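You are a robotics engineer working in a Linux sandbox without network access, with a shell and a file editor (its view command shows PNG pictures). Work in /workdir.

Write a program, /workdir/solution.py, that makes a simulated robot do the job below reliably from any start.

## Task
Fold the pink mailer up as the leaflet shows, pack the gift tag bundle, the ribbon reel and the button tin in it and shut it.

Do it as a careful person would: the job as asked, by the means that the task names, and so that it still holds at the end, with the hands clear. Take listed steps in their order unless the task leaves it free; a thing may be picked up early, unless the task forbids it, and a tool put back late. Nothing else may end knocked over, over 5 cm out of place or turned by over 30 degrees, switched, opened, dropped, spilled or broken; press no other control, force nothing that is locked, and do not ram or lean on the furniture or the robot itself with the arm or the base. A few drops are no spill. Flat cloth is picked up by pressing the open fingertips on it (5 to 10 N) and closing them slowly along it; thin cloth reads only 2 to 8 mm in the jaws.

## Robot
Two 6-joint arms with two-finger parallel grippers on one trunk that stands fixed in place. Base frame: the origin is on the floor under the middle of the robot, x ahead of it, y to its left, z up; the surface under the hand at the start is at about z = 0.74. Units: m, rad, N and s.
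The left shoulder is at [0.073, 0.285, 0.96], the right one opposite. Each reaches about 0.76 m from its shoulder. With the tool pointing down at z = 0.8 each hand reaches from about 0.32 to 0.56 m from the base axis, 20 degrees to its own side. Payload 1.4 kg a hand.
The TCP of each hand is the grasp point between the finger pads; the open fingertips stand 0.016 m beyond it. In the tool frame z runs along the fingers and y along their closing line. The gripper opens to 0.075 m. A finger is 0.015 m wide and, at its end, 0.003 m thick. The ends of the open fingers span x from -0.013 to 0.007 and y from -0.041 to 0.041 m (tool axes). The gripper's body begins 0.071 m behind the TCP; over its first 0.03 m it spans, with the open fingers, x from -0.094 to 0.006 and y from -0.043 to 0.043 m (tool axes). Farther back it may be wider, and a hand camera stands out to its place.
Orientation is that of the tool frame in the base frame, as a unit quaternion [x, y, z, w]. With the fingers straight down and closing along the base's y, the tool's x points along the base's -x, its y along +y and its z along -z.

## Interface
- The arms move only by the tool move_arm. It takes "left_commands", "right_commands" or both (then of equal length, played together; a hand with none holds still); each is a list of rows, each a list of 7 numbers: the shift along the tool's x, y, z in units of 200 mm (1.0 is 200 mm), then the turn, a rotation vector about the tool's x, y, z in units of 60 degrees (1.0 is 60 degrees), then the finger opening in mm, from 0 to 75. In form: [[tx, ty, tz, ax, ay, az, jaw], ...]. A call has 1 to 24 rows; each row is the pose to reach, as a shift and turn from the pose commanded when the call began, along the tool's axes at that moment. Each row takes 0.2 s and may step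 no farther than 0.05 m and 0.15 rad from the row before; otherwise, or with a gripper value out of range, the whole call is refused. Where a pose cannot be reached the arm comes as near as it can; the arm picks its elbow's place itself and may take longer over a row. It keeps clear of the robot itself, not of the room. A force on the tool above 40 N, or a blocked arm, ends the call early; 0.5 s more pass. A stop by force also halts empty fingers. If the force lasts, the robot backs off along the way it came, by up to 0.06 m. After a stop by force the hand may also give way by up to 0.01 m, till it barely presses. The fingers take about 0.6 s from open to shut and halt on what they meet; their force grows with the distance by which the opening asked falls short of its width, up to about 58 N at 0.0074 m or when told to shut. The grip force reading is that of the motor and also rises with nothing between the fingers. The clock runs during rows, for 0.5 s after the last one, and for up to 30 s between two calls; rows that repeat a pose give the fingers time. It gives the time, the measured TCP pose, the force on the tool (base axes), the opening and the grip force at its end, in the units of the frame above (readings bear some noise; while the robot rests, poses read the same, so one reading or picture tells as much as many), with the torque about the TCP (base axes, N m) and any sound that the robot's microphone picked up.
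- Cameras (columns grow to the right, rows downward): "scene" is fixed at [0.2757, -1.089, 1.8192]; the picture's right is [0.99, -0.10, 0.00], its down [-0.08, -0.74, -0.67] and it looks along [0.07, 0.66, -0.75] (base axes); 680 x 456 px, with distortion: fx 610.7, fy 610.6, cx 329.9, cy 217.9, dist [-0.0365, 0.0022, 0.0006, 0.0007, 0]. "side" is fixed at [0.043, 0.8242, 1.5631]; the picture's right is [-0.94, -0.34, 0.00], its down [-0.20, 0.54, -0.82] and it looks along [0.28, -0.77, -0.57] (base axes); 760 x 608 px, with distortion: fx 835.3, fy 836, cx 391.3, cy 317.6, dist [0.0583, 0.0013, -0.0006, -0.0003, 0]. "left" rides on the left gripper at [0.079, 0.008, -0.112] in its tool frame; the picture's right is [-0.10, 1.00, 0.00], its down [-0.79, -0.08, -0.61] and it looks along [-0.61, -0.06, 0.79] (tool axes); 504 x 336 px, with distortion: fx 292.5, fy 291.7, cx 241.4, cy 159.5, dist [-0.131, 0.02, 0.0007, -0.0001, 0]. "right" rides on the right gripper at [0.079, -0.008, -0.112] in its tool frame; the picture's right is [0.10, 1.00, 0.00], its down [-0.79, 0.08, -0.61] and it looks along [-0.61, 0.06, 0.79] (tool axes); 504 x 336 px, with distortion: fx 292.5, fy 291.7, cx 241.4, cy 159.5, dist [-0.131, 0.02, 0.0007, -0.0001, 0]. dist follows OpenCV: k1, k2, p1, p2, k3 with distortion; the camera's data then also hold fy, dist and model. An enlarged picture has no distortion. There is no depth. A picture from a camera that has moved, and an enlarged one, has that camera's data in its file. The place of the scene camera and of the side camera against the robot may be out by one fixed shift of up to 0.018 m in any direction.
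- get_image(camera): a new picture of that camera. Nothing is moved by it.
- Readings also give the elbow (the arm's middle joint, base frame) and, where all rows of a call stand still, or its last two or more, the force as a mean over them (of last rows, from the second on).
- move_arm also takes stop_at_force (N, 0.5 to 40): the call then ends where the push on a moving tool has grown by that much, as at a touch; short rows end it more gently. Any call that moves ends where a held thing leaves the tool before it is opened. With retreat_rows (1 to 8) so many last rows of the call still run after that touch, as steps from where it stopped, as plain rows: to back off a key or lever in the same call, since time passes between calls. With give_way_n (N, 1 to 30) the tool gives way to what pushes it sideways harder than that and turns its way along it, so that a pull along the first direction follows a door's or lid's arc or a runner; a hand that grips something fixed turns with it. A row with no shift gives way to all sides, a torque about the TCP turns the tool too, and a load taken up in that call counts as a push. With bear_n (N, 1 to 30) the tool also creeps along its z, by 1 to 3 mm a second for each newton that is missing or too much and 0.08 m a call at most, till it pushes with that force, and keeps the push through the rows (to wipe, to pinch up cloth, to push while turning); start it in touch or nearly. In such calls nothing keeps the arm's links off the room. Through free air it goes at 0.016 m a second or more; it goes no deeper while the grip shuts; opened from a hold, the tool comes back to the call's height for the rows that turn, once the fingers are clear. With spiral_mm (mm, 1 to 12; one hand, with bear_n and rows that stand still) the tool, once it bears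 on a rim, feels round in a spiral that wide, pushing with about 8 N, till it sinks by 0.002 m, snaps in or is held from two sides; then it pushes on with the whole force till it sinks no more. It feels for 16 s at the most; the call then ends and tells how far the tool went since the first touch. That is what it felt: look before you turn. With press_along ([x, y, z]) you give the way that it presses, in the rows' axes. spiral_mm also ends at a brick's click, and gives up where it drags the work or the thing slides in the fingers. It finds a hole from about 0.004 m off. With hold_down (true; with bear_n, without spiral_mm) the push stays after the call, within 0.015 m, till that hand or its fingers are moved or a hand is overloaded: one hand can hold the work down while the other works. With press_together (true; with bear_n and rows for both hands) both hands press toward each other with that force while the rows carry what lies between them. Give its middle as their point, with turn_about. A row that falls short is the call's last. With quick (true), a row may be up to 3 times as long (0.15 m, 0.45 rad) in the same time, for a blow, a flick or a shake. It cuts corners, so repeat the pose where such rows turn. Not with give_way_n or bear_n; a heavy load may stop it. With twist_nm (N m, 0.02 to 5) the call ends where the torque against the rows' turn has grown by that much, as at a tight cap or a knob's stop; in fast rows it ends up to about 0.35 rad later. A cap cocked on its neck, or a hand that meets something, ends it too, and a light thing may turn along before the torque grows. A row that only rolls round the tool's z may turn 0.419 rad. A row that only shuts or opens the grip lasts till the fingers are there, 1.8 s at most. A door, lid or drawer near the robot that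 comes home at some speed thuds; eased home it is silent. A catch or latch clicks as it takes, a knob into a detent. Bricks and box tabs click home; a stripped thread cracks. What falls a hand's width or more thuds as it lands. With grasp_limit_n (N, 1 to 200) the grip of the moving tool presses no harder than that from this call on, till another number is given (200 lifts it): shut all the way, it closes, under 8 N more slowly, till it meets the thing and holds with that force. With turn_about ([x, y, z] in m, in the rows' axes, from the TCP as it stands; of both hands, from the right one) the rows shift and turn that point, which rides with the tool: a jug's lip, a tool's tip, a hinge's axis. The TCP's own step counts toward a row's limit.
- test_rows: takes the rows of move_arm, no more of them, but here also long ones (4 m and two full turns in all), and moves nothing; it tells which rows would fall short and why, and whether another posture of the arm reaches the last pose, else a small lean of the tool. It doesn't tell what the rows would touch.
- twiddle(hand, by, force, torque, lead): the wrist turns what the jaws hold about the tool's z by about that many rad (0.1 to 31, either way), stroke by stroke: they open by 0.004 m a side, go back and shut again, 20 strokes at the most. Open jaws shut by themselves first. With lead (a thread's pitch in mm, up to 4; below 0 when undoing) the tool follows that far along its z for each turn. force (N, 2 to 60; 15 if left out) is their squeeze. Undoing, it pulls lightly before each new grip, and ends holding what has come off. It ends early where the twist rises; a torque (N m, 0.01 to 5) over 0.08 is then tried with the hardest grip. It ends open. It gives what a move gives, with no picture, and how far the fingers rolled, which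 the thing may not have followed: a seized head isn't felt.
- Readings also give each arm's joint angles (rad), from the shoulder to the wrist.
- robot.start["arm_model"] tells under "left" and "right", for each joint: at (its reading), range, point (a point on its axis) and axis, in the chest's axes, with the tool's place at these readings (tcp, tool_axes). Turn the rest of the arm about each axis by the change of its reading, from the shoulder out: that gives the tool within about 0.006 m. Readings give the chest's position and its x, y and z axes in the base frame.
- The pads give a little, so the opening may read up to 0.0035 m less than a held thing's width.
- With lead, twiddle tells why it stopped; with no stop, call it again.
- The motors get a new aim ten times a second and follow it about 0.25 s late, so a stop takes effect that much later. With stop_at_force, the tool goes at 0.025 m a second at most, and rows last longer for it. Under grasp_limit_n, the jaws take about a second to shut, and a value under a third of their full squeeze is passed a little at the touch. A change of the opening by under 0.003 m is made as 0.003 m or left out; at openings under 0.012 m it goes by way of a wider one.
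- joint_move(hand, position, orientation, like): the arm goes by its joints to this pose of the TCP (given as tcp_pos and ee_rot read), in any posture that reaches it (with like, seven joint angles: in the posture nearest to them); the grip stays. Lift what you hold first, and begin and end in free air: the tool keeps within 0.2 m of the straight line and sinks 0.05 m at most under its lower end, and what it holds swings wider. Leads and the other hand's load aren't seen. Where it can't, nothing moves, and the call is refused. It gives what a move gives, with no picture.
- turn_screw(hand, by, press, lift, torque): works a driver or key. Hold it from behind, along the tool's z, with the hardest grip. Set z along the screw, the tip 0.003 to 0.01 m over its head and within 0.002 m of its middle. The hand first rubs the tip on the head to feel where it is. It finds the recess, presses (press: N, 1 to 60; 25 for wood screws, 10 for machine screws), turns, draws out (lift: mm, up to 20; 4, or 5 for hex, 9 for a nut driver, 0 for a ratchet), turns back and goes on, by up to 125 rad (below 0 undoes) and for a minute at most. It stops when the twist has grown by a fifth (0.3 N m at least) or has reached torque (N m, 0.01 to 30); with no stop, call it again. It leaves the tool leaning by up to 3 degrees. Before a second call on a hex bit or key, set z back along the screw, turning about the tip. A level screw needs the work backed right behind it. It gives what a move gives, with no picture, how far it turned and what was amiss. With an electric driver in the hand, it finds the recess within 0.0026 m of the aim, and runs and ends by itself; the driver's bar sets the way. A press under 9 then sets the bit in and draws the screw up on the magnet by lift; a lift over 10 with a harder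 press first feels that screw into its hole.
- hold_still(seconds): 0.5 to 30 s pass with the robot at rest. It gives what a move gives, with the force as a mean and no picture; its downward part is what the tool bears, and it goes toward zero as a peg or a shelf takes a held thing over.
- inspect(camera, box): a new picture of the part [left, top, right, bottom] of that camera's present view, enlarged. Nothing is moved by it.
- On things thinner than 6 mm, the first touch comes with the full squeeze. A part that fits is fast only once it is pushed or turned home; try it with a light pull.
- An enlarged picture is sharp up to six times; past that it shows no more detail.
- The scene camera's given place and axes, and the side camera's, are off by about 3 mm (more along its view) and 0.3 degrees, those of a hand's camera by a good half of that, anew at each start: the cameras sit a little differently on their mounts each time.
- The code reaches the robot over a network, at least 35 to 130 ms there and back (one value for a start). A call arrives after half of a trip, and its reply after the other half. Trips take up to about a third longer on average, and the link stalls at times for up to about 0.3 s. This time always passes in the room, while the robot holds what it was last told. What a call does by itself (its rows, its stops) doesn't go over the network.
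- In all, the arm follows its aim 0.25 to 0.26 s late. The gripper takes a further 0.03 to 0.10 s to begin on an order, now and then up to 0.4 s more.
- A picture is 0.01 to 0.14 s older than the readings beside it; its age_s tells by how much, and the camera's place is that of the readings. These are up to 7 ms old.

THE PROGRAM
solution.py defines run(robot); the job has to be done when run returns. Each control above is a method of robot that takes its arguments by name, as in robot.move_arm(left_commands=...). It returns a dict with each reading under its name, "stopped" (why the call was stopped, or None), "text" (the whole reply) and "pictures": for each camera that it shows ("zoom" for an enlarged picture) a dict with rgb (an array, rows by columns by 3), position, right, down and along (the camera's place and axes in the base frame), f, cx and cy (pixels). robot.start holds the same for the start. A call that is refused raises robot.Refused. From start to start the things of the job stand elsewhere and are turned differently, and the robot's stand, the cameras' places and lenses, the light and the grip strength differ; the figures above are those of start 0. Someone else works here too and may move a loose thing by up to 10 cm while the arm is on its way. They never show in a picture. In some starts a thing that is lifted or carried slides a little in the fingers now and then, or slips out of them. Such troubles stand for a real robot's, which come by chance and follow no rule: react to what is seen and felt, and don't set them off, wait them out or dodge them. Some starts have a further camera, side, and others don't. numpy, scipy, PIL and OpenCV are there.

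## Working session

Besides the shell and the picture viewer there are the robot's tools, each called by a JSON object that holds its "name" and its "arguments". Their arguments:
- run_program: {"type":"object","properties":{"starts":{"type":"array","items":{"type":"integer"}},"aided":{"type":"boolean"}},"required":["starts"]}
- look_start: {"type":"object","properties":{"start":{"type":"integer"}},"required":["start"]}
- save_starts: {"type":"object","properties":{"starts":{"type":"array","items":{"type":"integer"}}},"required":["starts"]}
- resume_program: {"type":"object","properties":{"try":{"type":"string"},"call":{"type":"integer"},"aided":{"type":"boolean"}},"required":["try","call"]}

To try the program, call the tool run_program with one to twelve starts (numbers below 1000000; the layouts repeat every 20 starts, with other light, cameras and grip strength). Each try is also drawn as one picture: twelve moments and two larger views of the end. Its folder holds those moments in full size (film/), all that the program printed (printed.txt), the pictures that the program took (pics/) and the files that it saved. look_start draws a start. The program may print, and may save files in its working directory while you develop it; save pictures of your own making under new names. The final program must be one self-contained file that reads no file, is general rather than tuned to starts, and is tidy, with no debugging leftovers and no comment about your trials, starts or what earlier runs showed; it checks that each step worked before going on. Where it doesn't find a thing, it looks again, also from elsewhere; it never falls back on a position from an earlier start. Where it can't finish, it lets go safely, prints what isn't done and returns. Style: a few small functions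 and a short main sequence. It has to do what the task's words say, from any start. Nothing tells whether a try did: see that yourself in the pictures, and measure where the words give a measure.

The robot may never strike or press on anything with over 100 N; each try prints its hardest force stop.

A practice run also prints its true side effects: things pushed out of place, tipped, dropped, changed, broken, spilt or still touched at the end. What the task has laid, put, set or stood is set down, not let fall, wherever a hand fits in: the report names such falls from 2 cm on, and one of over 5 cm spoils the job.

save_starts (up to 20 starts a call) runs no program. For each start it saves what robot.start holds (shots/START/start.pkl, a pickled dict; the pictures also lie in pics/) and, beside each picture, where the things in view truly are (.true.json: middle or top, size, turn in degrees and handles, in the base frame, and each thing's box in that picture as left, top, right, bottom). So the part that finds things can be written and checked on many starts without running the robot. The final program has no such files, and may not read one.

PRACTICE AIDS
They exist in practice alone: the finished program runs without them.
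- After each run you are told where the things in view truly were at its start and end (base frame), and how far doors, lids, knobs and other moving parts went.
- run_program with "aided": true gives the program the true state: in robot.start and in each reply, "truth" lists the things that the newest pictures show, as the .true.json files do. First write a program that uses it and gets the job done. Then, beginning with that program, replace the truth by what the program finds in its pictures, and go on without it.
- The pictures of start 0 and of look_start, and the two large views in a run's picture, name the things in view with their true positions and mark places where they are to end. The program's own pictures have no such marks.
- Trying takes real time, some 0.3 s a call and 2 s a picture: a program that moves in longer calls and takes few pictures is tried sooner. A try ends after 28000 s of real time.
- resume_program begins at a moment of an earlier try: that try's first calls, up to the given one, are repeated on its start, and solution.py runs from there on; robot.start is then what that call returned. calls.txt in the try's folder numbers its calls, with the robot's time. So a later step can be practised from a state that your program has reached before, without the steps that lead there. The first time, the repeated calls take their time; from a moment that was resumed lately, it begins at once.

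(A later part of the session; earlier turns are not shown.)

```bash
cd /workdir/dev; cat vis.py dbg.py dry.py x1.py x3.py off.py; diff /tmp/job_075.py job.py
```

```text
TABLE = 0.74
HIDDEN = -0.125


def within(outline, p):
    """Which of the points p lie inside a polygon."""
    a = np.array(outline) / 1000
    b = np.roll(a, -1, 0)
    y = p[:, 1:2]
    x = a[:, 0] + (y - a[:, 1]) * (b[:, 0] - a[:, 0]) / (b[:, 1] - a[:, 1] + 1e-12)
    return (((a[:, 1] > y) != (b[:, 1] > y)) & (p[:, :1] < x)).sum(1) % 2 == 1


def rim(outline, step=0.004):
    """Points along a polygon and their outward normals."""
    corners = np.array(outline) / 1000
    P, N = [], []
    for a, b in zip(corners, np.roll(corners, -1, 0)):
        n = int(np.linalg.norm(b - a) / step)
        P += [a + (b - a) * (i + 0.5) / n for i in range(n)]
        N += [unit([(b - a)[1], (a - b)[0]])] * n if n else []
    P, N = np.array(P), np.array(N)
    N[within(outline, P + 1e-4 * N)] *= -1
    return np.c_[P, 0 * P[:, 0]], np.c_[N, 0 * N[:, 0]]


def make_rims():
    """Per panel: rim points, their normals, and which of them lie on a crease."""
    rims = {}
    for name, panel in PANELS.items():
        P, N = rim(panel[3])
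        crease = np.any([within(other[3], P + 0.0005 * N) for other in PANELS.values()], 0)
        rims[name] = P, N, crease
    return rims


RIMS = make_rims()


def hangs_on(name, hinge):
    return name is not None and (name == hinge or hangs_on(PANELS[name][0], hinge))


def first_hit(eye, P, F):
    """How far along the rays from eye to P (1 at P) the nearest panel lies."""
    best = np.full(len(P), np.inf)
    for name, T in F.items():
        e, p = app(inv(T), eye), app(inv(T), P)
        t = (e[2] - CARD / 2) / (e[2] - p[:, 2] + 1e-12)
        hit = (t > 0) & within(PANELS[name][3], e + t[:, None] * (p - e))
        best[hit] = np.minimum(best[hit], t[hit])
    return best


def edges_seen(eye, B, angles):
    """The card's edges that show from eye: panel, place, normal, and whether more card lies behind them."""
    F = {name: B @ T for name, T in frames(angles).items()}
    parts = []
    for name, T in F.items():
        P, N, crease = RIMS[name]
        e = app(inv(T), eye)
        P = P + Z * CARD * (e[2] > 0)
        square = np.abs(e[2] - P[:, 2]) > 0.12 * np.linalg.norm(e - P, axis=1)
        parts.append((np.full(len(P), name, object), app(T, P), N @ T[:3, :3].T, np.cross(Z, N) @ T[:3, :3].T, crease, square))
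    names, P, N, along, crease, square = (np.concatenate(x) for x in zip(*parts))
    far = np.linalg.norm(P - eye, axis=1)
    across = np.cross(along, P - eye)
    shown = (first_hit(eye, P - 0.002 * N, F) - 1) * far > -0.004
    N = across * (np.sign((across * N).sum(1)) / np.linalg.norm(across, axis=1))[:, None]
    beyond = first_hit(eye, P + 0.004 * N, F)
    backed = np.isfinite(beyond)
    keep = square & shown & ~(backed & (crease | ((beyond - 1) * far < 0.008)))
    return names[keep], P[keep], N[keep], backed[keep]


def redness(rgb):
    f = cv2.GaussianBlur(rgb.astype(np.float32), (0, 0), 0.7)
    return f[..., 0] - f[..., 1]


def pink(rgb):
    """Where a picture shows the mailer's colour."""
    r, g, b = np.moveaxis(cv2.GaussianBlur(rgb.astype(np.float32), (0, 0), 1.0), -1, 0)
    return (r - g > 0.12 * r + 4) & (r - g < 0.5 * r) & (b - g > -0.3 * (r - g)) & (b < r)


def carried(cam, T):
    """The camera after the rigid motion T."""
    return {**cam, 'position': app(T, cam['position']), **{k: T[:3, :3] @ cam[k] for k in ('right', 'down', 'along')}}


def ahead(cam, P):
    V = P - cam['position']
    return V @ cam['along'] > 0.6 * np.linalg.norm(V, axis=-1)


def sample(image, u):
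    u = u.astype(np.float32)
    return cv2.remap(image, u[..., 0], u[..., 1], cv2.INTER_LINEAR, borderValue=np.nan)


def match_edges(cam, B, angles, reach):
    """Looks across each expected edge for the real one. Per edge point: its panel, its place,
    the direction across it, the shift found (m), whether one was found, and the size of a pixel there."""
    names, P, N, backed = edges_seen(cam['position'], B, angles)
    H, W = cam['red'].shape
    keep = ahead(cam, P) & (np.abs(project(cam, P) - [W / 2, H / 2]) < [W / 2 - 3, H / 2 - 3]).all(1)
    keep &= sample(cam['hint'], project(cam, P - 0.003 * N)[None])[0] != HIDDEN
    if keep.sum() < 5:
        return None
    names, P, N, backed = names[keep], P[keep], N[keep], backed[keep]
    pixel = np.maximum((P - cam['position']) @ cam['along'] / cam['f'], 0.0004)
    s = np.arange(-reach - 0.004, reach + 0.004, 0.0003)
    profile = sample(cam['red'], project(cam, P[:, None] + N[:, None] * s[:, None]))
    k = int(np.clip(np.median(pixel) * 1.5 / 0.0003, 2, 8))
    inner, outer, s = profile[:, :-2 * k], profile[:, 2 * k:], s[k:-k]
    step = np.nan_to_num(np.where(backed[:, None], np.abs(inner - outer), inner - outer) / (np.maximum(inner, outer).clip(0) + 12))
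    best = np.argmax(step * (1 - 0.5 * (s / (reach + 0.001)) ** 2).clip(0) * (np.nan_to_num(inner) > 0.3 * cam['level']), 1)
    near = (np.abs(np.arange(len(s)) - best[:, None]) <= k) * np.nan_to_num(np.abs(inner - outer)) ** 3
    found = step[np.arange(len(P)), best] > np.where(backed, 0.12, 0.25)
    return names, P, N, near @ s / (near.sum(1) + 1e-9), found, pixel


def fit_mailer(cams, B, angles, loose, slack=(0.01, 0.1), reaches=(0.012, 0.008, 0.005, 0.003, 0.002)):
    """Fits the mailer's place and its loose hinges {name: doubt in degrees} to the pictures. Each camera may be off by
    its 'doubt'. Gives the place, the angles, the cameras' corrections and information, and the share of each panel's edge found."""
    hinges = list(loose)
    m = 3 + len(hinges)
    sigma = np.r_[slack[0], slack[0], slack[1], np.radians([loose[h] for h in hinges]),
                  np.concatenate([np.repeat(c['doubt'], 3) for c in cams])]
    x = np.zeros(len(sigma))

    def state():
        return (nudge(np.r_[x[:2], 0, 0, 0, x[2]], B[:3, 3]) @ B,
                {**angles, **{h: angles.get(h, 0) + np.degrees(d) for h, d in zip(hinges, x[3:])}},
                [nudge(x[m + 6 * i:m + 6 * i + 6], c['position']) for i, c in enumerate(cams)])
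    for reach in reaches:
        place, now, shifts = state()
        F, rows = frames(now), []
        for i, (cam, shift) in enumerate(zip(cams, shifts)):
            seen = match_edges(carried(cam, shift), place, now, reach)
            if seen is None:
                continue
            names, P, N, d, found, pixel = seen
            J = np.zeros((len(P), len(x)))
            J[:, :2], J[:, 2] = N[:, :2], np.cross(P - place[:3, 3], N)[:, 2]
            for j, h in enumerate(hinges):
                T, (_, at, out, _) = place @ F[h], PANELS[h]
                moved = np.isin(names, [n for n in PANELS if hangs_on(n, h)])
                J[:, 3 + j] = moved * (np.cross(P - app(T, np.r_[at, 1.5] / 1000), N) @ T[:3, :3] @ np.cross([*out, 0], Z))
            J[:, m + 6 * i:m + 6 * i + 6] = -np.c_[N, np.cross(P - app(shift, cam['position']), N)]
            rows.append((names, J, d + J @ x, found, pixel))
        if not rows:
            return B, angles, shifts, np.diag(sigma ** -2), {}
        names, J, d, found, pixel = (np.concatenate(r) for r in zip(*rows))
        scale = np.maximum(reach / 4, 0.0003 + 0.5 * pixel)
        for _ in range(6):
            w = found / (1 + ((d - J @ x) / scale) ** 2) ** 2 / (2 * scale) ** 2
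            info = J.T @ (J * w[:, None]) + np.diag(sigma ** -2)
            x = np.linalg.solve(info, J.T @ (w * d))
    good = found & (np.abs(d - J @ x) < 2 * scale)
    return (*state(), info, {n: (good[names == n].sum(), (names == n).sum()) for n in set(names)})


def table_map(cam, image, xs, ys, z):
    """The picture laid out on a level plane: rows run along x, columns along y; NaN where it isn't seen."""
    P = np.stack([*np.meshgrid(xs, ys, indexing='ij'), np.full((len(xs), len(ys)), z)], -1)
    return sample(image.astype(np.float32), np.where(ahead(cam, P)[..., None], project(cam, P), -9))


def find_mailer(cams, angles, near=None):
    """The mailer's rough place, by its colour and outline."""
    cell, n = 0.004, 80
    centre, span, turns = ((0.42, 0, TABLE), (0.3, 0.4), np.arange(-180, 180, 4)) if near is None else (
        near[:3, 3], (0.13, 0.13), heading(near) + np.arange(-40, 41, 2))
    xs, ys = (c + np.arange(-s - n * cell, s + n * cell, cell) for c, s in zip(centre, span))
    maps = [np.nan_to_num(table_map(cam, cam['hint'], xs, ys, TABLE)) for cam in cams]
    corners = [app(T, np.c_[PANELS[name][3], [1.5] * len(PANELS[name][3])] / 1000) for name, T in frames(angles).items()]
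    best = (-np.inf,)
    for turn in turns:
        score = 0
        for cam, hints in zip(cams, maps):
            eye, shape = cam['position'] - centre, np.zeros((2 * n + 1, 2 * n + 1), np.float32)
            for P in corners:
                P = P @ rot(Z, turn).T
                shadow = eye + (P - eye) * eye[2] / (eye[2] - P[:, 2:]).clip(0.02)
                cv2.fillPoly(shape, [np.int32((shadow[:, 1::-1] / cell + n) * 16)], 1, shift=4)
            score = score + cv2.matchTemplate(hints, 1.6 * shape - 0.6 * cv2.dilate(shape, np.ones((9, 9))), cv2.TM_CCORR)
        _, value, _, (j, i) = cv2.minMaxLoc(score)
        best = max(best, (value, xs[i + n], ys[j + n], turn))
    return pose([best[1], best[2], TABLE], rot(Z, best[3]))


def prepared(cam, shift, doubt):
    """A picture with its camera at its corrected place, and what the searches need of it."""
    cam = carried({**cam, **{k: np.array(cam[k], float) for k in ('position', 'right', 'down', 'along')}}, shift)
    red, mask = redness(cam['rgb']), pink(cam['rgb'])
    hint = np.where(mask, 1, np.where(cv2.blur(cam['rgb'], (3, 3)).max(2) < 55, HIDDEN, -0.6)).astype(np.float32)
    return {**cam, 'red': red, 'hint': hint, 'level': np.median(red[mask]) if mask.any() else 40, 'doubt': doubt}


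def tally(share, hinge='base'):
    """How many edge points were found on the panels that hang on a hinge, and how many were looked for."""
    return np.sum([(0, 1)] + [counts for name, counts in share.items() if hangs_on(name, hinge)], 0)


# ---------------- dev harness ----------------
import pickle, os, sys, glob, json, time, traceback
np.set_printoptions(suppress=True, linewidth=170, precision=2)
TRUTH={};CLOCK=[0,0]
def log(*a):
    with open('log.txt','a') as f: print('%4d'%CLOCK[1],*a,file=f)
def bp(B): return '(%.1f %.1f %.1f)'%(B[0,3]*1e3,B[1,3]*1e3,heading(B))
def truth_box():
    m=TRUTH.get('pink mailer')
    return pose([*m['centre'][:2],0.74],rot(Z,m['yaw']+90))@pose([-.0513*(1-np.cos(np.radians(m['tilt']))),0,0]) if m else None
def short(n): return ''.join(w[0].upper() if w in('left','right') else w[:2] for w in n.split()[2:] if w not in('wall',))
KEY={'fr':'front','ba':'back','li':'lid','tufl':'flap'}
for t in'LR': KEY.update({t+'frea':'front ear'+t,t+'baea':'back ear'+t,t+'ou':'outer'+t,t+'to':'top'+t,t+'in':'inner'+t,t+'liwi':'wing'+t})
def true_angles():
    o={KEY.get(short(n),n):t['now'] for n,t in TRUTH.items() if 'now' in t and 'mailer' in n}
    if 'pink mailer' in TRUTH: o['base']=TRUTH['pink mailer']['tilt']
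    return o
def abbr(h): return h.replace('front ear','fe').replace('back ear','be').replace('outer','o').replace('inner','i').replace('wing','w').replace('top','t')
def caller(n=2):
    names=[f.name for f in traceback.extract_stack()[:-n] if f.name not in('<lambda>','until','g','w','move','play','_traced','run','<module>','stroke','<listcomp>','<dictcomp>')]
    return '/'.join(names[-2:])
class Count:
    def __init__(s,robot): s.r=robot;s.start=robot.start;s.Refused=robot.Refused
    def __getattr__(s,k):
        f=getattr(s.r,k)
        def g(**kw):
            try: r=f(**kw)
            except s.Refused as e: log('REFUSED',k,e);raise
            CLOCK[1]+=1;CLOCK[0]=r.get('clock',CLOCK[0])
            if k in('get_image','inspect'): TRUTH.update({t['name']:t for t in r.get('truth',[])})
            else:
                s.last=r
                if r.get('stopped'): log('STOP',caller(),r['stopped'][:200 if 'limit' in r['stopped'] else 60])
                for key,v in r.items():
                    if not re.match('stops so|left_|right_|clock|chest|text|truth|stopped|pictures|(left|right) joints',key): log('HEARD',caller(),key,str(v)[:80])
            return r
        return g
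OWN=('Arm','Rig','Eyes','Job')
class _P(pickle.Pickler):
    def persistent_id(s,o):
        if isinstance(o,Count): return 'robot'
        if isinstance(o,type) and o.__name__ in OWN: return o.__name__
    def reducer_override(s,o):
        if type(o).__name__ in OWN: return object.__new__,(type(o),),o.__dict__
        return NotImplemented
def state(r): return [r.get('clock',0)/1000]+[x for s in SIDES for x in (*r[s+'_joint angles'],*r[s+'_tcp_pos'])]
STEP=[0]
def keep(job,label=''):
    c=job.rig.robot
    if not hasattr(c.__dict__.get('last'),'get'): return
    name='ck%d_%d'%(STEP[0],CLOCK[1])
    with open(name+'.pkl','wb') as f: _P(f).dump((job,STEP[0],CLOCK[1]))
    json.dump(state({**c.last,'clock':CLOCK[0]}),open(name+'.json','w'));log('CK',name,label,'t=%.0f'%CLOCK[0])
def take(c):
    me=np.array(state(c.start))
    d,f=min((np.abs(np.array(json.load(open(f)))-me).sum(),f) for f in sorted(glob.glob('/workdir/runs/*/ck*.json'))[::-1])
    class U(pickle.Unpickler):
        def persistent_load(s,k): return c if k=='robot' else globals()[k]
    job,STEP[0],CLOCK[1]=U(open(f[:-4]+'pkl','rb')).load();log('RESUMED',f,'%.4f'%d);job.rig.clicks=0
    return job
def hook(cls,name,after):
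    f=getattr(cls,name)
    def w(*a,**k):
        r=f(*a,**k);after(r,*a,**k);return r
    setattr(cls,name,w)
def slim(c): return {**{k:v for k,v in c.items() if k not in('red','hint','rgb')},'jpg':cv2.imencode('.jpg',c['rgb'],[cv2.IMWRITE_JPEG_QUALITY,97,cv2.IMWRITE_JPEG_SAMPLING_FACTOR,0x111111])[1]}
CAMS=[]
def _close(f):
    def w(self,*a):
        TRUTH.clear();CAMS[:]=f(self,*a);return list(CAMS)
    return w
Eyes.close=_close(Eyes.close)
def measured(r,self,B0,angles,before,loose):
    B,ang=r;Bt,at=truth_box(),true_angles();s='look %s %s'%(caller(),bp(B))
    d=inv(B0)@B
    if gap(B0,B)[0]>.004 or abs(heading(d))>1.5: s+=' moved'+bp(d)
    if Bt is not None:
        if not hasattr(self,'gauge'): self.gauge=B@inv(Bt)
        s+=' err'+bp(inv(self.gauge@Bt)@B)
    for h in ang:
        if loose.get(h,0)>2.5 or abs(ang[h]-at.get(h,ang[h]))>6: s+=' %s=%.0f/%s'%(abbr(h),ang[h],'%.0f'%at[h] if h in at else '?')
    log(s)
    with open('look%04d.pkl'%CLOCK[1],'wb') as f: pickle.dump(dict(cams=[slim(c) for c in CAMS],prior=(B0,dict(angles),dict(before),loose),fit=r,Bt=Bt,at=at,gauge=getattr(self,'gauge',None),who=caller(),things={n:TRUTH.get(n) for n in THINGS}),f)
hook(Eyes,'measure',measured)
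def aligned(r,self,B):
    Bt=truth_box()
    if Bt is not None: self.gauge=B@inv(Bt)
    log('align',bp(B),'true',Bt is not None and bp(Bt),{k:(app(T,self.fixed[k]['position'])-self.fixed[k]['position']).__mul__(1000).round().tolist() for k,T in self.shift.items()})
hook(Eyes,'align',aligned)
MIS=[]
hook(Eyes,'calibrate',lambda r,self:MIS.__setitem__(slice(None),r))
hook(Eyes,'survey',lambda r,self,*a:log('survey',len(self.places),np.round(MIS,1),[(np.degrees(a.offset).round(1).tolist(),(a.seat*1000).round().tolist()) for a in self.rig.arms]))
_find=find_thing
SCORE=[];_match=match_thing
def match_thing(*a):
    r=_match(*a);SCORE.append(r[0]);return r
def find_thing(cams,name,*a,**k):
    SCORE.clear()
    T=_find(cams,name,*a,**k);t=TRUTH.get(name)
    if len(cams)==1: pickle.dump(dict(cams=[slim(c) for c in cams],name=name,a=a,k=k,t=t),open('thing%04d.pkl'%CLOCK[1],'wb'))
    log('thing',caller(1).split('/')[0],name.split()[1],'%.2f'%max(SCORE[1::2]),T is not None and bp(T),t and '(%.1f %.1f %.0f) z%.0f'%(t['centre'][0]*1e3,t['centre'][1]*1e3,t.get('yaw',0),t['centre'][2]*1e3-740))
    return T
def where(job,a,label=''):
    B=job.B;f=lambda v:'(%.0f %.0f %.0f)'%tuple(v);log(label,a.tag,f(app(inv(B),a.tip()[:3,3])*1000),'e'+f(B[:3,:3].T@(a.tip()-a.goal)[:3,3]*1000),'F'+f(B[:3,:3].T@a.force),'w%.1f'%a.width)
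hook(Bench,'pinch',lambda r,self,arm,*a:where(self,arm,'pinched '+caller()))
def _pre(cls,name):
    f=getattr(cls,name)
    def w(self,*a,**k):
        keep(self,name);return f(self,*a,**k)
    setattr(cls,name,w)
for cls,name in((Walls,'fold_back'),(Tray,'fold_side'),(Lid,'fold_wing'),(Lid,'lower_lid')): _pre(cls,name)
UNTIL=[99];TRACE=set();JOB=[]
def _traced(r,self,commands,*a,**k):
    names={f.name:f.lineno for f in traceback.extract_stack()}
    for n in TRACE&set(names):
        for arm in commands:
            if arm is not JOB[0].holder and not {'stand_by','step_aside','lay'}&set(names): where(JOB[0],arm,'~%s:%d'%(n,names[n]))
    for n in set(SNAP)&set(names) if not {'stand_by','settle'}&set(names) else []: snap(JOB[0],n,[h+a.tag*(h in('wing','outer','top','inner')) for a in list(commands)[:1] for h in SNAP[n]])
SNAP={}
hook(Rig,'play',_traced)
def run(robot):
    c=Count(robot);t0=time.time()
    job=take(c) if robot.start.get('clock',0)>1 else Job(c)
    steps=job.steps();end='done';JOB.append(job)
    try:
        while STEP[0]<min(len(steps),UNTIL[0]):
            keep(job,steps[STEP[0]][0]);steps[STEP[0]][1]();STEP[0]+=1
        keep(job,'end')
    except (Failed,robot.Refused) as e:
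        end='FAILED %s @ %s'%(e,'/'.join(f.name for f in traceback.extract_tb(e.__traceback__)[1:] if f.name not in('<lambda>','until','w')))
    except Exception: end='CRASH '+traceback.format_exc()[-500:]
    TRUTH.clear()
    for k in job.eyes.fixed: c.get_image(camera=k)
    log(end,'t=%.0f real=%.0f'%(CLOCK[0],time.time()-t0),' '.join('%s=%.0f'%(abbr(h),v) for h,v in true_angles().items()))
    print(end[:200])
def snap(job,label,hinges=(),cam=None):
    TRUTH.clear()
    if isinstance(cam,Arm): job.eyes.hand(cam)
    else: job.eyes.zooms(job.B,job.angles)
    at,Bt=true_angles(),truth_box()
    log('snap',label,' '.join('%s=%.0f'%(abbr(h),at.get(h,np.nan)) for h in hinges),Bt is not None and bp(inv(job.B)@job.eyes.gauge@Bt))
_cov=covered
def covered(cam,B):
    r=_cov(cam,B);log('covered',r,*['%s(%.0f %.0f %.0f)'%(n.split()[1],*app(inv(truth_box()),TRUTH[n]['centre'])*1000) for n in THINGS if n in TRUTH and truth_box() is not None]);pickle.dump(dict(cam=slim(cam),B=B),open('cover%04d.pkl'%CLOCK[1],'wb'));return r
# offline dry run: python3 dry.py foot [first step] ; reports the least clearances per routine
exec(open('/workdir/dev/off.py').read())
import traceback,collections
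FOOT=float(sys.argv[1]);EDGE=FOOT-.405
REP=collections.OrderedDict();SWEPT=[];ROWS=[0]
Arm.lag=lambda s,q:np.zeros((2,6))
FLEX=FLEX*0
_plan=Arm.plan
def plan(s,path,push):
    s.real=_plan(s,path,0*push);return _plan(s,path,push)
Arm.plan=plan
def who():
    n=[f.name for f in traceback.extract_stack() if f.filename in('job.py','main.py','cal.py') and f.name not in('<lambda>','until','fold','stroke')]
    return '/'.join(n[-2:]) if n[-1] in('stand_by','pinch','release','slide','bend','step_aside','roll') else n[-1]
def play(self,commands,jaws={},carry=False,**o):
    w=who();rep=REP.setdefault(w,{});n=len(next(iter(commands.values())));ROWS[0]+=n+2.5
    for i in range(n):
        for a,q in commands.items():
            a.qc=q[i];r=a.real[min(i,len(a.real)-1)] if a.real else a.q;step=np.degrees(np.abs(r-a.q).max());rep['jump']=min(rep.get('jump',(99,))[0],30-step),a.tag
            a.q=r;a.jaw=jaws[a][i] if a in jaws else a.jaw;a.width=max(a.jaw,3 if w not in('pick','put_in') else job.thing-1.5);a.read=a.cmd=a.fk(a.q)
        if i%2 and i<n-1: continue
        SS={a:spheres(a,a.q,a.jaw) for a in self.arms}
        def note(k,v,txt):
            if v<rep.get(k,(1e9,))[0]: rep[k]=(v,txt+(' '+str((app(inv(job.B),a.tip()[:3,3])*1000).round()) if k in('slab','leaf') or w=='put_in' else ''))
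        CC={a:spheres(a,a.qc,a.jaw)[0] for a in self.arms};d,p,r=min(clearance(SS[L][0],SS[R][0]),clearance(CC[L],CC[R]));note('arms',d*1000-22,SS[L][1][p]+'/'+SS[R][1][r])
        for a in commands:
            S,lab=SS[a];lab=np.array(lab);m=np.degrees(np.minimum(a.qc-a.range[:,0],a.range[:,1]-a.qc));note('joint',m.min(),a.tag+'J%d'%(m.argmin()+1))
            note('askew',10-np.degrees(gap(a.tip(),a.goal)[1]) if i==n-1 else 99,a.tag)
            h=np.where(lab!='finger',(S[:,2]-S[:,3]-.74)*1000,999);note('table',h.min()-10,a.tag+lab[h.argmin()])
            h=np.minimum(chest(S,lab),chest(CC[a],lab));note('slab',h.min(),a.tag+lab[h.argmin()])
            h=((FOOT-S[:,0])*.883+(S[:,2]-.74)*.47-S[:,3])*1000;note('leaf',h.min(),a.tag+lab[h.argmin()])
            SWEPT.append(S[S[:,2]-S[:,3]<.74+.030])
            if o.get('_free') or w.endswith(('stand_by','step_aside','put_in','pick')):
                for pn,d in panel_dist(S,job.B,job.angles).items():
                    if (not w.endswith('stand_by') or i>0) and not(pn=='base' and w=='put_in'): note('box'+lab[d.argmin()]*(w=='put_in'),d.min(),a.tag+lab[d.argmin()]+':'+pn)
        if job.angles['front']>0 and w!='fold_front':
            P=np.concatenate([app(job.B@T,RIMS[k][0]) for k,T in frames(job.angles).items()]);note('boxleaf',(((FOOT-P[:,0])*.883+(P[:,2]-.74)*.47)*1000).min(),'')
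            P=P[P[:,2]<.76];SWEPT.append(np.c_[P[::3],np.zeros(len(P[::3]))]);note('edge',(job.B[0,3]-EDGE)*1000-30,'')
    for a in commands: a.real=[]
    return True
Rig.play=play
_move=Rig.move
def move(self,paths,*a,**k):
    if k.get('free'): k['_free']=True
    return _move(self,paths,*a,**k)
Rig.move=move
Rig.settle=lambda *a,**k:None
Rig.clicks=property(lambda s:time.time(),lambda s,v:None)
Eyes.measure=lambda s,B,angles,before,loose:(B,dict(angles))
Eyes.sight=lambda s,a:None
Eyes.calibrate=lambda s:np.zeros(0)
Eyes.align=Eyes.around=lambda *a:None
find_mailer=lambda *a:pose([float(sys.argv[2]) if len(sys.argv)>2 else EDGE+.1,float(sys.argv[3]) if len(sys.argv)>3 else -.05,TABLE],rot(Z,float(sys.argv[4]) if len(sys.argv)>4 else 15))
find_leaflet=lambda c:FOOT
job=Job(FakeRobot);L,R=job.rig.arms;job.B=find_mailer()
WORLD={n:pose([x,y,TABLE],rot(Z,t)) for n,(x,y,t) in zip(THINGS,eval(sys.argv[5]) if len(sys.argv)>5 else ((EDGE+.2,.35,40),(EDGE+.1,-.36,0),(EDGE+.27,-.33,0)))};IN=set()
find_thing=lambda c,n,*a,**k:WORLD[n]
Eyes.hand=lambda *a:None
covered=lambda c,B:time.time()*1e9
_stow,_shove=Job.stow,Job.shove
def stow(s,n,v):
    s.thing=THINGS[n][0];T=WORLD[n];_stow(s,n,v)
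    if WORLD[n] is T: IN.add(n)
def shove(s,a,n,T,t): print('shove',n,T[:2,3],t);_shove(s,a,n,T,t);WORLD[n]=pose([*t,TABLE],T[:3,:3])
Job.stow,Job.shove=stow,shove
SW={}
try:
    for name,f in job.steps():
        SWEPT.clear();f();SW[name]=np.concatenate(SWEPT)
except Failed as e: print('FAILED',e,[f.name for f in traceback.extract_tb(e.__traceback__)])
for w,rep in REP.items():
    s=' '.join('%s=%.0f(%s)'%(k,*v) for k,v in rep.items() if v[0]<dict(joint=9,askew=5,jump=10).get(k,15))
    if s: print('%-26s'%w,s)
print('rows',ROWS[0],'->',ROWS[0]*.2,'s')
pickle.dump(SW,open('/tmp/swept_%s.pkl'%sys.argv[1],'wb'))
TRACE|={'put_in','shove','fold_side','fold_wing','fold_flap','lower_lid'}
SNAP.update(lower_lid=('lid','flap'),fold_wing=('lid','wing'),fold_flap=('lid','flap'))
TRACE|={'lower_lid','fold_flap'}
SNAP.update(lower_lid=('lid','flap','wingL','wingR','base'))
_shut=Lid.shut
def shut(self):
    try: _shut(self)
    finally:
        self.rig.robot.hold_still(seconds=10);snap(self,'end',('lid','flap','wingL','wingR','base'))
Lid.shut=shut
import pickle,sys,glob,time
for f in('core','box','vis','items','cal','job','main','geo'): exec(compile(open('/workdir/dev/%s.py'%f).read(),f+'.py','exec'))
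np.set_printoptions(suppress=True, linewidth=170, precision=2)
def bp(B): return '(%.1f %.1f %.1f)'%(B[0,3]*1e3,B[1,3]*1e3,heading(B))
class FakeRobot:
    start=pickle.load(open('/workdir/shots/1/start.pkl','rb'));Refused=KeyError
    def hold_still(seconds): pass
rig=Rig(FakeRobot);L,R=rig.arms
def load(f):
    class U(pickle.Unpickler):
        def persistent_load(s,k): return FakeRobot if k=='robot' else globals()[k]
    return U(open(glob.glob('/workdir/runs/'+f+'*.pkl')[0],'rb')).load()[0]
def slab(a,q,jaw):
    S,lab=spheres(a,q,jaw);h=(np.hypot(np.maximum(S[:,0]-.15,0),np.maximum(np.abs(S[:,2]-.895)-.025,0))-S[:,3])*1000
    return round(h.min()),lab[h.argmin()],(S[h.argmin()]*1000).round()
431a432,434
>     # The lid's angle, the rear fingertip's distance from the hinge, the tool's lean ahead, the opening, and the push forward and down.
>     SWING = np.array([(0, 76, 0, 30, 1.5, 7), (15, 76, 15, 30, 0.5, 7), (40, 76, 40, 30, 0, 5.5), (50, 71, 40, 30, 0, 5), (60, 66, 38, 31, 0, 4.5), (72, 66, 28, 33, 0, 4.5)])
> 
507,509c510,512
<     def on_lid(self, arm, lid, ahead, width):
<         """The pose with one fingertip on the lid and the other finger in front."""
<         tip = self.spot(arm, 'lid', (170, 25, -1), lid=lid)[0]
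---
>     def on_lid(self, arm, lid, r, ahead, width):
>         """The pose with one fingertip on the lid, r mm from its hinge, and the other finger in front."""
>         tip = self.spot(arm, 'lid', (104.7 + r, 25, -1), lid=lid)[0]
511a515,522
>     def swing(self, arm, top):
>         """Swings the lid on between the fingers; bearing down keeps the mailer from sliding."""
>         keys = [[np.interp(a, self.SWING[:, 0], k) for k in self.SWING.T] for a in np.linspace(self.angles['lid'], top, 6)[1:]]
>         self.rig.move({arm: [self.on_lid(arm, *k[:4]) for k in keys]}, jaw={arm: [k[3] for k in keys]},
>                       push={arm: [self.B[:3, :3] @ [-k[4], 0, -k[5]] for k in keys]}, step=0.006)
>         self.angles['lid'] = top
>         self.look(lid=10, flap=10)
> 
515,521c526,532
<         path, widths = zip(*[self.astride(arm, a, 130, max(0, a - 40)) for a in (12, 18, 26, 34, 42, 50)])
<         rig.move({arm: list(path)}, jaw={arm: widths}, push={arm: [self.wrench(T, -2.5 * Z, (-51, 25 * arm.sign, 0)) for T in path]}, step=0.01)
<         self.B = self.B @ pose([-0.012, 0, 0])
<         self.angles.update(lid=45, flap=140)
<         self.look(lid=10, flap=10)
<         keys = np.array([(60, 38, 31), (72, 28, 33), (75, 14, 46), (83, 10, 58), (92, 10, 58)])
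<         rig.move({arm: [self.on_lid(arm, *k) for k in keys]}, jaw={arm: keys[:, 2]}, push={arm: -4.5 * Z}, step=0.005)
---
>         rig.move({arm: arm.goal}, push={arm: -6 * Z})
>         for top in (25, 45, 60, 72):
>             self.swing(arm, top)
>         if self.angles['lid'] < 64:
>             self.swing(arm, 72)
>         keys = np.array([(75, 66, 14, 46), (83, 66, 10, 58), (92, 66, 10, 58)])
>         rig.move({arm: [self.on_lid(arm, *k) for k in keys]}, jaw={arm: keys[:, 3]}, push={arm: -4.5 * Z}, step=0.005)
```

```bash
cd /workdir/dev; cat x4.py; cd ../runs; for d in 075_start*; do echo "== $d: $(tail -1 $d/log.txt | cut -c1-170)"; done; grep -h "fold_wing" 075_start70/log.txt 075_start64/log.txt | cut -c1-140
```

```text
def run(robot):
    rig=Rig(robot);L,R=rig.arms
    def show(t):
        print(t,*['%s %s'%(a.tag,np.degrees(a.qc-a.q).round(1)) for a in rig.arms])
    def probe(t):
        out={a:[] for a in rig.arms};q0={a:a.qc.copy() for a in rig.arms}
        for s in(1,-1):
            rig.play({a:[q0[a]+s*.07,q0[a],q0[a]] for a in rig.arms})
            for a in rig.arms: out[a].append(a.qc-a.q)
        print(t,*['%s %s'%(a.tag,np.degrees(np.mean(out[a],0)).round(2)) for a in rig.arms])
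    def jm(a):
        r=logm(a.cmd);n=np.linalg.norm(r);like=np.insert(a.qc,2,0)
        t0=robot.hold_still(seconds=.5)['clock']
        rep=robot.joint_move(hand=a.side,position=a.cmd[:3,3].tolist(),orientation=[*(r/n*np.sin(n/2)).tolist(),float(np.cos(n/2))],like=like.tolist())
        for b in rig.arms: b.update(rep)
        print('jm',rep['clock']-t0,[k for k in rep if not re.match('left|right|chest',k)],rep['stopped']);show('after jm')
    rig.move({a:pose([.36,.3*a.sign,.9],turned(a,65,5,28)) for a in rig.arms},jaw={a:40 for a in rig.arms});show('moved');probe('base')
    jm(L);jm(R);probe('jm')
    q={a:a.qc.copy() for a in rig.arms}
    rig.play({R:[R.qc+.05,R.qc]});show('R lead')
    cm=R.cmd.copy()
    ok=rig.move({L:lifted(L.goal,.05)},stop_at_force=0.5);print('stop',ok);show('stopped');probe('after stop')
    jm(L);jm(R);probe('jm2')
    try: rig.move({R:pose([.13,-.15,.84],turned(R,90,0,10))})
    except Halted as e: print('halted',e)
    show('halted');R.goal=R.tip()
    rig.move({R:pose([.36,-.3,.9],turned(R,65,5,28))});probe('after body')
    jm(R);probe('jm3');print(R.width,L.width)
== 075_start61:  580 FAILED a move was cut short @ shut/lower_lid/move/play t=714 real=1693 lid=42 flap=120 wR=96 tR=89 front=90 iR=90 back=92 oR=90 feR=89 beR=89 wL=90 tL=82 base=0
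== 075_start62:  311 FAILED the back crease does not give @ fold_walls t=283 real=546 iR=0 iL=-0 tR=1 tL=1 oL=0 beL=0 oR=0 feR=0 feL=0 beR=0 wL=0 base=0
== 075_start63:  145 FAILED the back crease does not give @ fold_walls t=161 real=260 iR=0 iL=0 tR=0 tL=0 feR=0 oL=-0 oR=0 feL=0 beL=0 beR=0 wL=0 base=0
== 075_start64:  614 done t=771 real=1785 wR=94 wL=91 tR=93 oR=90 tL=93 iR=86 feR=89 oL=90 iL=86 feL=89 flap=82 base=0
== 075_start67:  157 FAILED there is no room to fold @ lay_out/make_room t=154 real=308 front=0 feL=-0 oL=-0 feR=-0 tL=0 iL=0 oR=-0 back=-0 beL=0 tR=-0 iR=-0 base=0
== 075_start68:  577 done t=750 real=1712 wR=96 tR=81 wL=89 oR=90 iR=98 feR=89 tL=81 oL=90 iL=98 feL=89 flap=83 base=0
== 075_start70:  806 done t=831 real=1961 tL=80 tR=94 feL=89 oL=90 wL=104 iL=99 oR=90 wR=97 beL=89 lid=83 flap=95 front=89 back=89 base=0
== 075_start71:  635 FAILED a move was cut short @ shut/lower_lid/move/play/play t=763 real=1731 lid=38 flap=119 wR=94 tR=80 iR=100 back=91 front=90 oR=90 feR=89 wL=92 tL=90 base=0
== 075_start72:  606 done t=712 real=1697 wR=96 tR=94 wL=89 oR=90 iR=85 feR=89 tL=82 beL=89 oL=90 iL=97 feL=89 base=0
== 075_start74:  369 FAILED the right side wall does not lock @ fold_sides t=531 real=1260 feL=95 front=90 oL=0 beL=74 tL=0 back=89 tR=28 lid=-1 wL=-16 iL=0 iR=82 wR=1 base=0
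== 075_start78:  179 FAILED a move was cut short @ fold_walls/back_off/move/play t=176 real=316 front=0 feL=0 oL=0 tL=1 iL=0 feR=0 back=-0 beL=0 oR=0 tR=1 beR=0 base=0
== 075_start79:  254 FAILED the fingers do not get hold of the card @ fold_walls/fold_back/pinch t=302 real=631 front=90 feR=-28 oR=1 tR=0 back=23 iR=-0 beR=-1 iL=0 feL=-28 tL=0 oL=0 bas
 627 CK ck5_627 fold_wing t=695
 628 ~fold_wing:1223 L (59 141 141) e(-1 1 2) F(9 1 0) w25.7
 630 snap fold_wing lid=0 wL=-8 (-0.6 0.7 0.8)
 631 ~fold_wing:1223 L (58 109 112) e(2 3 2) F(1 1 3) w25.7
 633 snap fold_wing lid=nan wL=-8 (-0.6 0.7 0.8)
 634 ~fold_wing:1223 L (56 108 112) e(1 2 2) F(-11 -0 1) w2.0
 636 snap fold_wing lid=nan wL=-8 (-0.6 0.7 -0.2)
 636 pinched fold_wing/start_wing L (56 108 112) e(1 2 2) F(-11 -0 1) w2.0
 638 ~fold_wing:1223 L (29 74 113) e(-0 -2 3) F(-6 6 2) w2.0
 640 snap fold_wing lid=2 wL=104 (1.4 -2.3 -0.2)
 641 ~fold_wing:1223 L (33 95 114) e(1 0 3) F(-2 0 -2) w2.0
 643 snap fold_wing lid=1 wL=57 (1.4 -2.3 -0.2)
 644 ~fold_wing:1223 L (32 95 109) e(0 -0 -1) F(-2 -0 3) w22.0
 646 snap fold_wing lid=1 wL=55 (1.4 -2.3 -0.2)
 647 ~fold_wing:1223 L (-17 128 161) e(3 -0 -1) F(5 -2 0) w22.0
 649 snap fold_wing lid=1 wL=55 (1.4 -2.3 -0.2)
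 650 ~fold_wing:1226 L (40 111 104) e(2 0 0) F(-8 1 1) w0.0
 652 snap fold_wing lid=nan wL=55 (0.8 -0.4 -0.3)
 653 ~fold_wing:1229 L (54 55 114) e(13 2 10) F(-3 2 3) w0.0
 655 snap fold_wing lid=-8 wL=165 (-1.2 1.6 -0.3)
 657 ~fold_wing:1231 L (4 132 103) e(-0 3 -0) F(-8 -0 0) w0.0
 659 snap fold_wing lid=nan wL=94 (-1.2 1.6 -0.3)
 664 look fold_wing/look (432.6 -1.3 0.0) err(0.9 -1.6 -0.2) lid=-1/-2 tL=90/80 iL=90/99 wL=76/94
 664 CK ck5_664 fold_wing t=726
 665 ~fold_wing:1226 L (33 107 103) e(1 2 -1) F(-7 2 -0) w0.0
 667 snap fold_wing lid=nan wL=94 (-0.9 1.6 0.2)
 668 ~fold_wing:1229 L (56 55 113) e(12 2 8) F(-6 3 4) w0.0
 670 snap fold_wing lid=-9 wL=172 (-3.9 3.5 0.2)
 672 ~fold_wing:1231 L (8 132 104) e(1 3 -0) F(-8 -0 1) w0.0
 674 snap fold_wing lid=nan wL=101 (-2.9 2.6 0.2)
 679 look fold_wing/look (430.5 0.7 0.1) err(0.8 -0.5 -0.1) lid=-1/-2 tL=90/80 iL=90/99 wL=98/101
 697 CK ck5_697 fold_wing t=754
 698 ~fold_wing:1223 R (55 -141 134) e(1 -0 -5) F(0 -1 2) w26.4
 700 snap fold_wing lid=-1 wR=1 (-0.5 1.3 0.8)
 701 ~fold_wing:1223 R (55 -105 109) e(2 1 -1) F(0 -2 3) w26.4
 703 snap fold_wing lid=nan wR=1 (-0.5 1.3 0.8)
 704 ~fold_wing:1223 R (55 -105 111) e(1 1 0) F(3 1 0) w2.1
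 706 snap fold_wing lid=nan wR=1 (-0.5 2.3 0.8)
 706 pinched fold_wing/start_wing R (55 -105 111) e(1 1 0) F(3 1 0) w2.1
 707 ~fold_wing:1223 R (32 -75 113) e(1 1 2) F(-4 -6 -0) w2.1
 709 snap fold_wing lid=-1 wR=103 (-0.5 2.3 0.8)
 710 ~fold_wing:1223 R (35 -95 113) e(2 0 2) F(1 2 -0) w2.1
 712 snap fold_wing lid=-1 wR=57 (-0.5 2.3 0.8)
 713 ~fold_wing:1223 R (31 -94 110) e(-3 1 -1) F(-4 -2 0) w22.1
 715 snap fold_wing lid=-1 wR=54 (-1.5 2.3 0.8)
 716 ~fold_wing:1223 R (-16 -125 164) e(0 3 1) F(4 4 -0) w22.1
 718 snap fold_wing lid=-1 wR=54 (-1.5 2.3 0.8)
 719 ~fold_wing:1226 R (44 -110 106) e(4 1 2) F(-7 -0 1) w0.0
 721 snap fold_wing lid=nan wR=54 (-0.7 1.5 0.4)
 722 ~fold_wing:1229 R (55 -52 114) e(11 1 9) F(-4 -2 4) w0.0
 724 snap fold_wing lid=-7 wR=172 (-2.7 0.5 0.4)
 726 ~fold_wing:1231 R (6 -127 107) e(1 2 3) F(-7 1 0) w0.0
 728 snap fold_wing lid=nan wR=97 (-1.7 1.5 0.4)
 741 look fold_wing/look (430.9 -1.6 -0.6) err(1.2 -1.8 0.2) lid=1/-2 tL=90/80 iL=90/99 wR=96/97
 458 CK ck5_458 fold_wing t=647
 459 ~fold_wing:1223 L (60 137 144) e(1 -3 4) F(8 1 1) w25.5
 461 snap fold_wing lid=0 wL=-7 (-0.6 0.0 0.2)
 462 ~fold_wing:1223 L (57 103 117) e(2 -3 7) F(1 0 2) w25.5
 464 snap fold_wing lid=0 wL=-7 (-0.6 0.0 0.2)
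 465 ~fold_wing:1223 L (55 105 117) e(0 -1 7) F(-6 -2 2) w2.0
 467 snap fold_wing lid=0 wL=-8 (-0.6 0.0 0.2)
 467 pinched fold_wing/start_wing L (55 105 117) e(0 -1 7) F(-6 -2 2) w2.0
 469 ~fold_wing:1223 L (32 76 121) e(3 0 11) F(-4 5 2) w2.0
 471 snap fold_wing lid=2 wL=104 (-0.6 -1.0 0.2)
 472 ~fold_wing:1223 L (37 95 120) e(5 0 10) F(-2 -1 2) w2.0
 474 snap fold_wing lid=1 wL=57 (-0.6 -1.0 0.2)
 475 ~fold_wing:1223 L (34 94 113) e(2 -1 2) F(0 -1 4) w22.1
 477 snap fold_wing lid=1 wL=56 (-0.6 -1.0 0.2)
 478 ~fold_wing:1223 L (-19 127 163) e(-0 -1 1) F(3 -3 -1) w22.1
 480 snap fold_wing lid=1 wL=56 (-0.6 -1.0 0.2)
 481 ~fold_wing:1226 L (39 110 104) e(2 -1 0) F(-8 1 0) w0.0
 483 snap fold_wing lid=nan wL=56 (-0.0 -0.4 0.1)
 484 ~fold_wing:1229 L (51 53 114) e(10 -0 10) F(-6 4 3) w0.0
 486 snap fold_wing lid=-6 wL=162 (-0.0 -0.4 0.1)
 488 ~fold_wing:1231 L (4 128 104) e(1 -1 1) F(-7 -1 0) w0.0
 490 snap fold_wing lid=nan wL=92 (-0.0 -0.4 0.1)
 495 look fold_wing/look (439.7 0.2 0.5) err(-0.2 0.8 -0.2) lid=-1/-2 wL=91/92
 513 CK ck5_513 fold_wing t=694
 514 ~fold_wing:1223 R (53 -141 134) e(0 -0 -5) F(0 -1 2) w26.3
 516 snap fold_wing lid=-1 wR=1 (0.6 0.7 0.2)
 517 ~fold_wing:1223 R (54 -105 111) e(1 1 1) F(1 -1 4) w26.3
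 519 snap fold_wing lid=nan wR=1 (0.6 0.7 0.2)
 520 ~fold_wing:1223 R (55 -105 112) e(3 1 1) F(3 0 0) w2.2
 522 snap fold_wing lid=nan wR=1 (0.6 0.7 0.2)
 522 pinched fold_wing/start_wing R (55 -105 112) e(3 1 1) F(3 0 0) w2.2
 523 ~fold_wing:1223 R (34 -76 113) e(4 -0 3) F(-3 -6 -1) w2.2
 525 snap fold_wing lid=-1 wR=104 (1.6 1.7 1.2)
 526 ~fold_wing:1223 R (37 -95 113) e(4 0 2) F(2 1 -2) w2.2
 528 snap fold_wing lid=-1 wR=58 (0.6 1.7 0.2)
 529 ~fold_wing:1223 R (32 -95 109) e(-1 -0 -2) F(3 3 -1) w22.1
 531 snap fold_wing lid=-1 wR=54 (0.6 1.7 0.2)
 532 ~fold_wing:1223 R (-14 -126 168) e(3 2 4) F(4 3 1) w22.1
 534 snap fold_wing lid=-1 wR=54 (0.6 1.7 0.2)
 535 ~fold_wing:1226 R (42 -109 104) e(3 2 1) F(-9 -2 1) w0.0
 537 snap fold_wing lid=nan wR=54 (-0.6 1.0 -0.6)
 538 ~fold_wing:1229 R (51 -52 112) e(8 1 8) F(-5 -3 2) w0.0
 540 snap fold_wing lid=-6 wR=166 (0.4 -0.0 -0.6)
 542 ~fold_wing:1231 R (7 -129 106) e(1 0 2) F(-7 2 0) w0.0
 544 snap fold_wing lid=nan wR=94 (0.4 -0.0 -0.6)
 549 look fold_wing/look (438.4 -1.5 0.2) err(-0.5 -1.0 0.5) lid=1/-2 wR=93/94
```

```bash
cd /workdir/runs; cat 075_start62/log.txt | grep -v "thing\|survey" | cut -c1-170 | head -50; echo; cat 075_start78/log.txt | grep -v "thing\|survey" | cut -c1-170 | head -50
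```

```text
  17 align (312.5 -76.4 1.7) true (323.0 -71.0 2.0) {'scene': [-15.0, -12.0, -2.0], 'side': [-16.0, -5.0, -5.0]}
  27 ~shove:1338 R (99 -193 90) e(-9 1 -1) F(-0 1 3) w59.9
  29 ~shove:1342 R (109 -189 35) e(-4 -0 -1) F(0 -1 2) w0.0
  30 ~shove:1343 R (109 -189 34) e(-4 -0 -2) F(-7 -2 2) w0.0
  31 ~shove:1343 R (118 -188 37) e(5 2 1) F(1 1 -2) w0.0
  32 ~shove:1344 R (114 -189 16) e(1 0 -0) F(0 1 4) w0.0
  33 ~shove:1345 R (106 -189 11) e(-7 0 -5) F(2 1 1) w0.0
  34 ~shove:1346 R (107 -262 9) e(-11 -5 -7) F(-3 0 -0) w0.0
  35 ~shove:1347 R (113 -262 108) e(6 0 -1) F(1 -1 -4) w0.0
  41 ~shove:1338 R (162 -172 87) e(-2 0 -4) F(1 -0 1) w59.9
  43 ~shove:1342 R (167 -169 35) e(-1 0 -1) F(1 -1 2) w0.0
  44 ~shove:1344 R (167 -170 16) e(-1 -1 0) F(-9 -2 1) w0.0
  45 ~shove:1345 R (167 -168 12) e(-1 1 -4) F(-5 -2 6) w0.0
  46 ~shove:1346 R (172 -264 14) e(0 -5 -2) F(8 2 4) w0.0
  47 ~shove:1347 R (177 -263 115) e(4 1 1) F(0 0 -3) w0.0
  53 ~shove:1338 L (-45 319 91) e(-7 3 -0) F(1 -0 3) w60.3
  55 ~shove:1342 L (-38 313 36) e(-1 1 0) F(2 1 3) w0.0
  56 ~shove:1344 L (-37 312 18) e(0 0 2) F(1 1 4) w0.0
  57 ~shove:1345 L (-36 311 17) e(1 -1 1) F(0 1 9) w0.0
  58 ~shove:1346 L (75 405 15) e(5 1 -1) F(-6 -1 7) w0.0
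  59 ~shove:1347 L (78 405 117) e(4 -1 2) F(-0 -0 -4) w0.0
  69 look drag/look (312.2 -76.2 1.7) err(-0.3 0.2 -0.0)
  79 look drag/look (307.1 -11.6 -2.6) moved(-8.2 -11.6 0.7) err(-0.8 0.8 -0.3)
  84 look drag/look (306.8 -11.5 -2.5) err(-1.1 0.9 -0.3)
  94 look drag/look (306.6 -0.6 -3.6) moved(-7.5 -1.3 0.1) err(-0.2 -0.2 -0.3)
  99 look drag/look (306.2 -0.4 -3.6) err(-0.7 -0.1 -0.3)
 109 look drag/look (310.8 1.0 -4.4) moved(-3.5 0.2 -1.7) err(-1.1 0.3 -0.2)
 130 align (310.5 2.4 -4.5) true (322.0 6.0 -4.0) {'scene': [-16.0, -12.0, -1.0], 'side': [-18.0, -3.0, -5.0]}
 130 CK ck1_130 fold the front and back walls t=135
 135 look drag/look (310.1 2.3 -4.5) err(-0.5 -0.1 0.0)
 145 look drag/look (297.6 -0.7 -8.8) moved(-17.8 -5.3 5.2) err(0.1 -0.3 -0.2)
 150 look drag/look (297.3 -0.9 -8.7) err(-0.1 -0.5 -0.2)
 160 look drag/look (296.8 -0.1 -9.3) moved(-19.8 -5.2 5.4) err(0.2 0.4 0.2)
 165 look drag/look (296.7 -0.4 -9.3) err(0.2 0.1 0.3)
 175 look drag/look (297.2 -1.7 -9.9) moved(-17.3 -5.3 4.3) err(0.7 -0.1 0.6)
 180 look drag/look (296.9 -2.0 -9.9) err(0.5 -0.5 0.7)
 190 look drag/look (302.0 1.2 -12.4) moved(-13.3 -1.9 0.9) err(0.5 -0.2 0.2)
 196 look flip_front/look (302.0 2.2 -12.3) err(0.3 0.8 0.2)
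 211 look flip_front/look (296.8 1.5 -11.5) moved(-4.9 -1.8 0.8) err(0.3 0.0 0.0) front=10/11
 216 look drag/look (296.9 1.2 -11.5) err(0.4 -0.3 0.0)
 234 look drag/look (301.8 9.1 8.6) moved(-5.5 9.4 -13.7) err(0.2 -0.4 0.1)
 239 look drag/look (301.8 9.3 8.6) err(0.2 -0.2 0.1)
 249 look drag/look (305.8 4.0 16.1) moved(-5.5 6.1 -6.0) err(0.1 -0.5 0.6)
 253 HEARD fold_walls/raise_base right hand out of reach, approached as far as the arm can row 7 (row 7: the arm would meet the robot's body; short by 0.005 m and 0.0 rad
 264 look fold_walls/look (305.3 4.1 16.2) err(0.6 -0.6 0.7) base=0/0 back=-0/?
 268 HEARD fold_walls/raise_base right hand out of reach, approached as far as the arm can row 10 (row 10: the arm would meet the robot's body; short by 0.024 m and 0.017
 279 look fold_walls/look (304.8 4.3 16.3) err(0.2 -0.2 -0.2) base=0/0 back=-0/?
 284 look drag/look (304.9 4.3 16.2) err(0.3 -0.3 -0.2)
 294 look drag/look (305.8 9.6 15.6) moved(-0.8 14.3 -3.3) err(0.2 0.1 0.1)
 298 HEARD fold_walls/raise_base right hand out of reach, approached as far as the arm can row 7 (row 7: the arm would meet the robot's body; short by 0.007 m and 0.017 r

  17 align (281.7 33.7 17.0) true (274.0 33.0 16.0) {'scene': [4.0, -9.0, -8.0], 'side': [18.0, -11.0, -5.0]}
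  27 ~shove:1338 L (146 236 92) e(-5 5 1) F(-0 -0 3) w60.1
  29 ~shove:1342 L (151 229 35) e(0 2 -1) F(1 1 3) w0.0
  30 ~shove:1344 L (150 228 19) e(0 0 3) F(2 2 6) w0.0
  31 ~shove:1345 L (150 227 18) e(-0 -0 2) F(-3 2 12) w0.0
  32 ~shove:1346 L (173 257 18) e(2 -1 2) F(-7 -1 11) w0.0
  33 ~shove:1347 L (176 254 117) e(3 -2 -1) F(-0 1 -4) w0.0
  39 ~shove:1338 R (-115 -248 91) e(-8 -0 -0) F(1 -0 3) w60.1
  41 ~shove:1342 R (-107 -246 35) e(2 -2 -1) F(1 -2 3) w0.0
  42 ~shove:1344 R (-109 -246 18) e(-0 -2 2) F(2 1 10) w0.0
  43 ~shove:1345 R (-109 -246 18) e(-1 -1 2) F(-1 -1 17) w0.0
  44 ~shove:1346 R (11 -383 16) e(-5 2 0) F(-7 5 8) w0.0
  45 ~shove:1347 R (14 -384 115) e(2 -1 -1) F(-0 -0 -4) w0.0
  55 look drag/look (281.5 33.8 17.0) err(-0.2 0.2 -0.1)
  65 look drag/look (283.2 10.0 6.4) moved(5.1 5.6 5.4) err(-1.0 0.4 -0.6)
  70 look drag/look (283.1 9.8 6.4) err(-1.0 0.2 -0.6)
  80 look drag/look (276.9 6.6 3.1) moved(-5.6 0.9 0.6) err(-1.3 0.0 0.1)
 101 align (278.7 8.1 2.9) true (270.0 6.0 2.0) {'scene': [5.0, -6.0, -9.0], 'side': [14.0, -8.0, -6.0]}
 101 CK ck1_101 fold the front and back walls t=113
 106 look drag/look (278.3 8.1 2.9) err(-0.4 0.0 -0.0)
 116 look drag/look (271.8 6.1 -18.0) moved(-13.2 -2.2 5.0) err(0.0 0.1 -0.9)
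 121 look drag/look (271.7 5.9 -18.0) err(0.0 -0.1 -0.9)
 131 look drag/look (267.5 4.7 -22.3) moved(-15.9 -3.3 2.8) err(0.3 1.0 -0.2)
 136 look drag/look (267.3 4.5 -22.2) err(0.2 0.8 -0.2)
 146 look drag/look (272.3 4.7 -24.9) moved(-6.2 0.4 0.5) err(0.2 0.9 -0.9)
 151 look drag/look (272.4 4.4 -24.9) err(0.4 0.6 -0.8)
 161 look drag/look (275.4 4.1 -26.5) moved(-4.8 -1.3 -0.3) err(0.0 1.2 -0.5)
 167 look flip_front/look (275.4 4.9 -26.5) err(-0.3 2.0 -0.5)
 171 HEARD fold_walls/flip_front right hand out of reach, approached as far as the arm can row 2 (row 2: the arm would meet the robot's body; short by 0.021 m and 0.035 r
 177 HEARD fold_walls/back_off right hand out of reach, approached as far as the arm can row 1 (row 1: the arm would meet the robot's body; short by 0.02 m and 0.0 rad)
 179 FAILED a move was cut short @ fold_walls/back_off/move/play t=176 real=316 front=0 feL=0 oL=0 tL=1 iL=0 feR=0 back=-0 beL=0 oR=0 tR=1 beR=0 base=0
```

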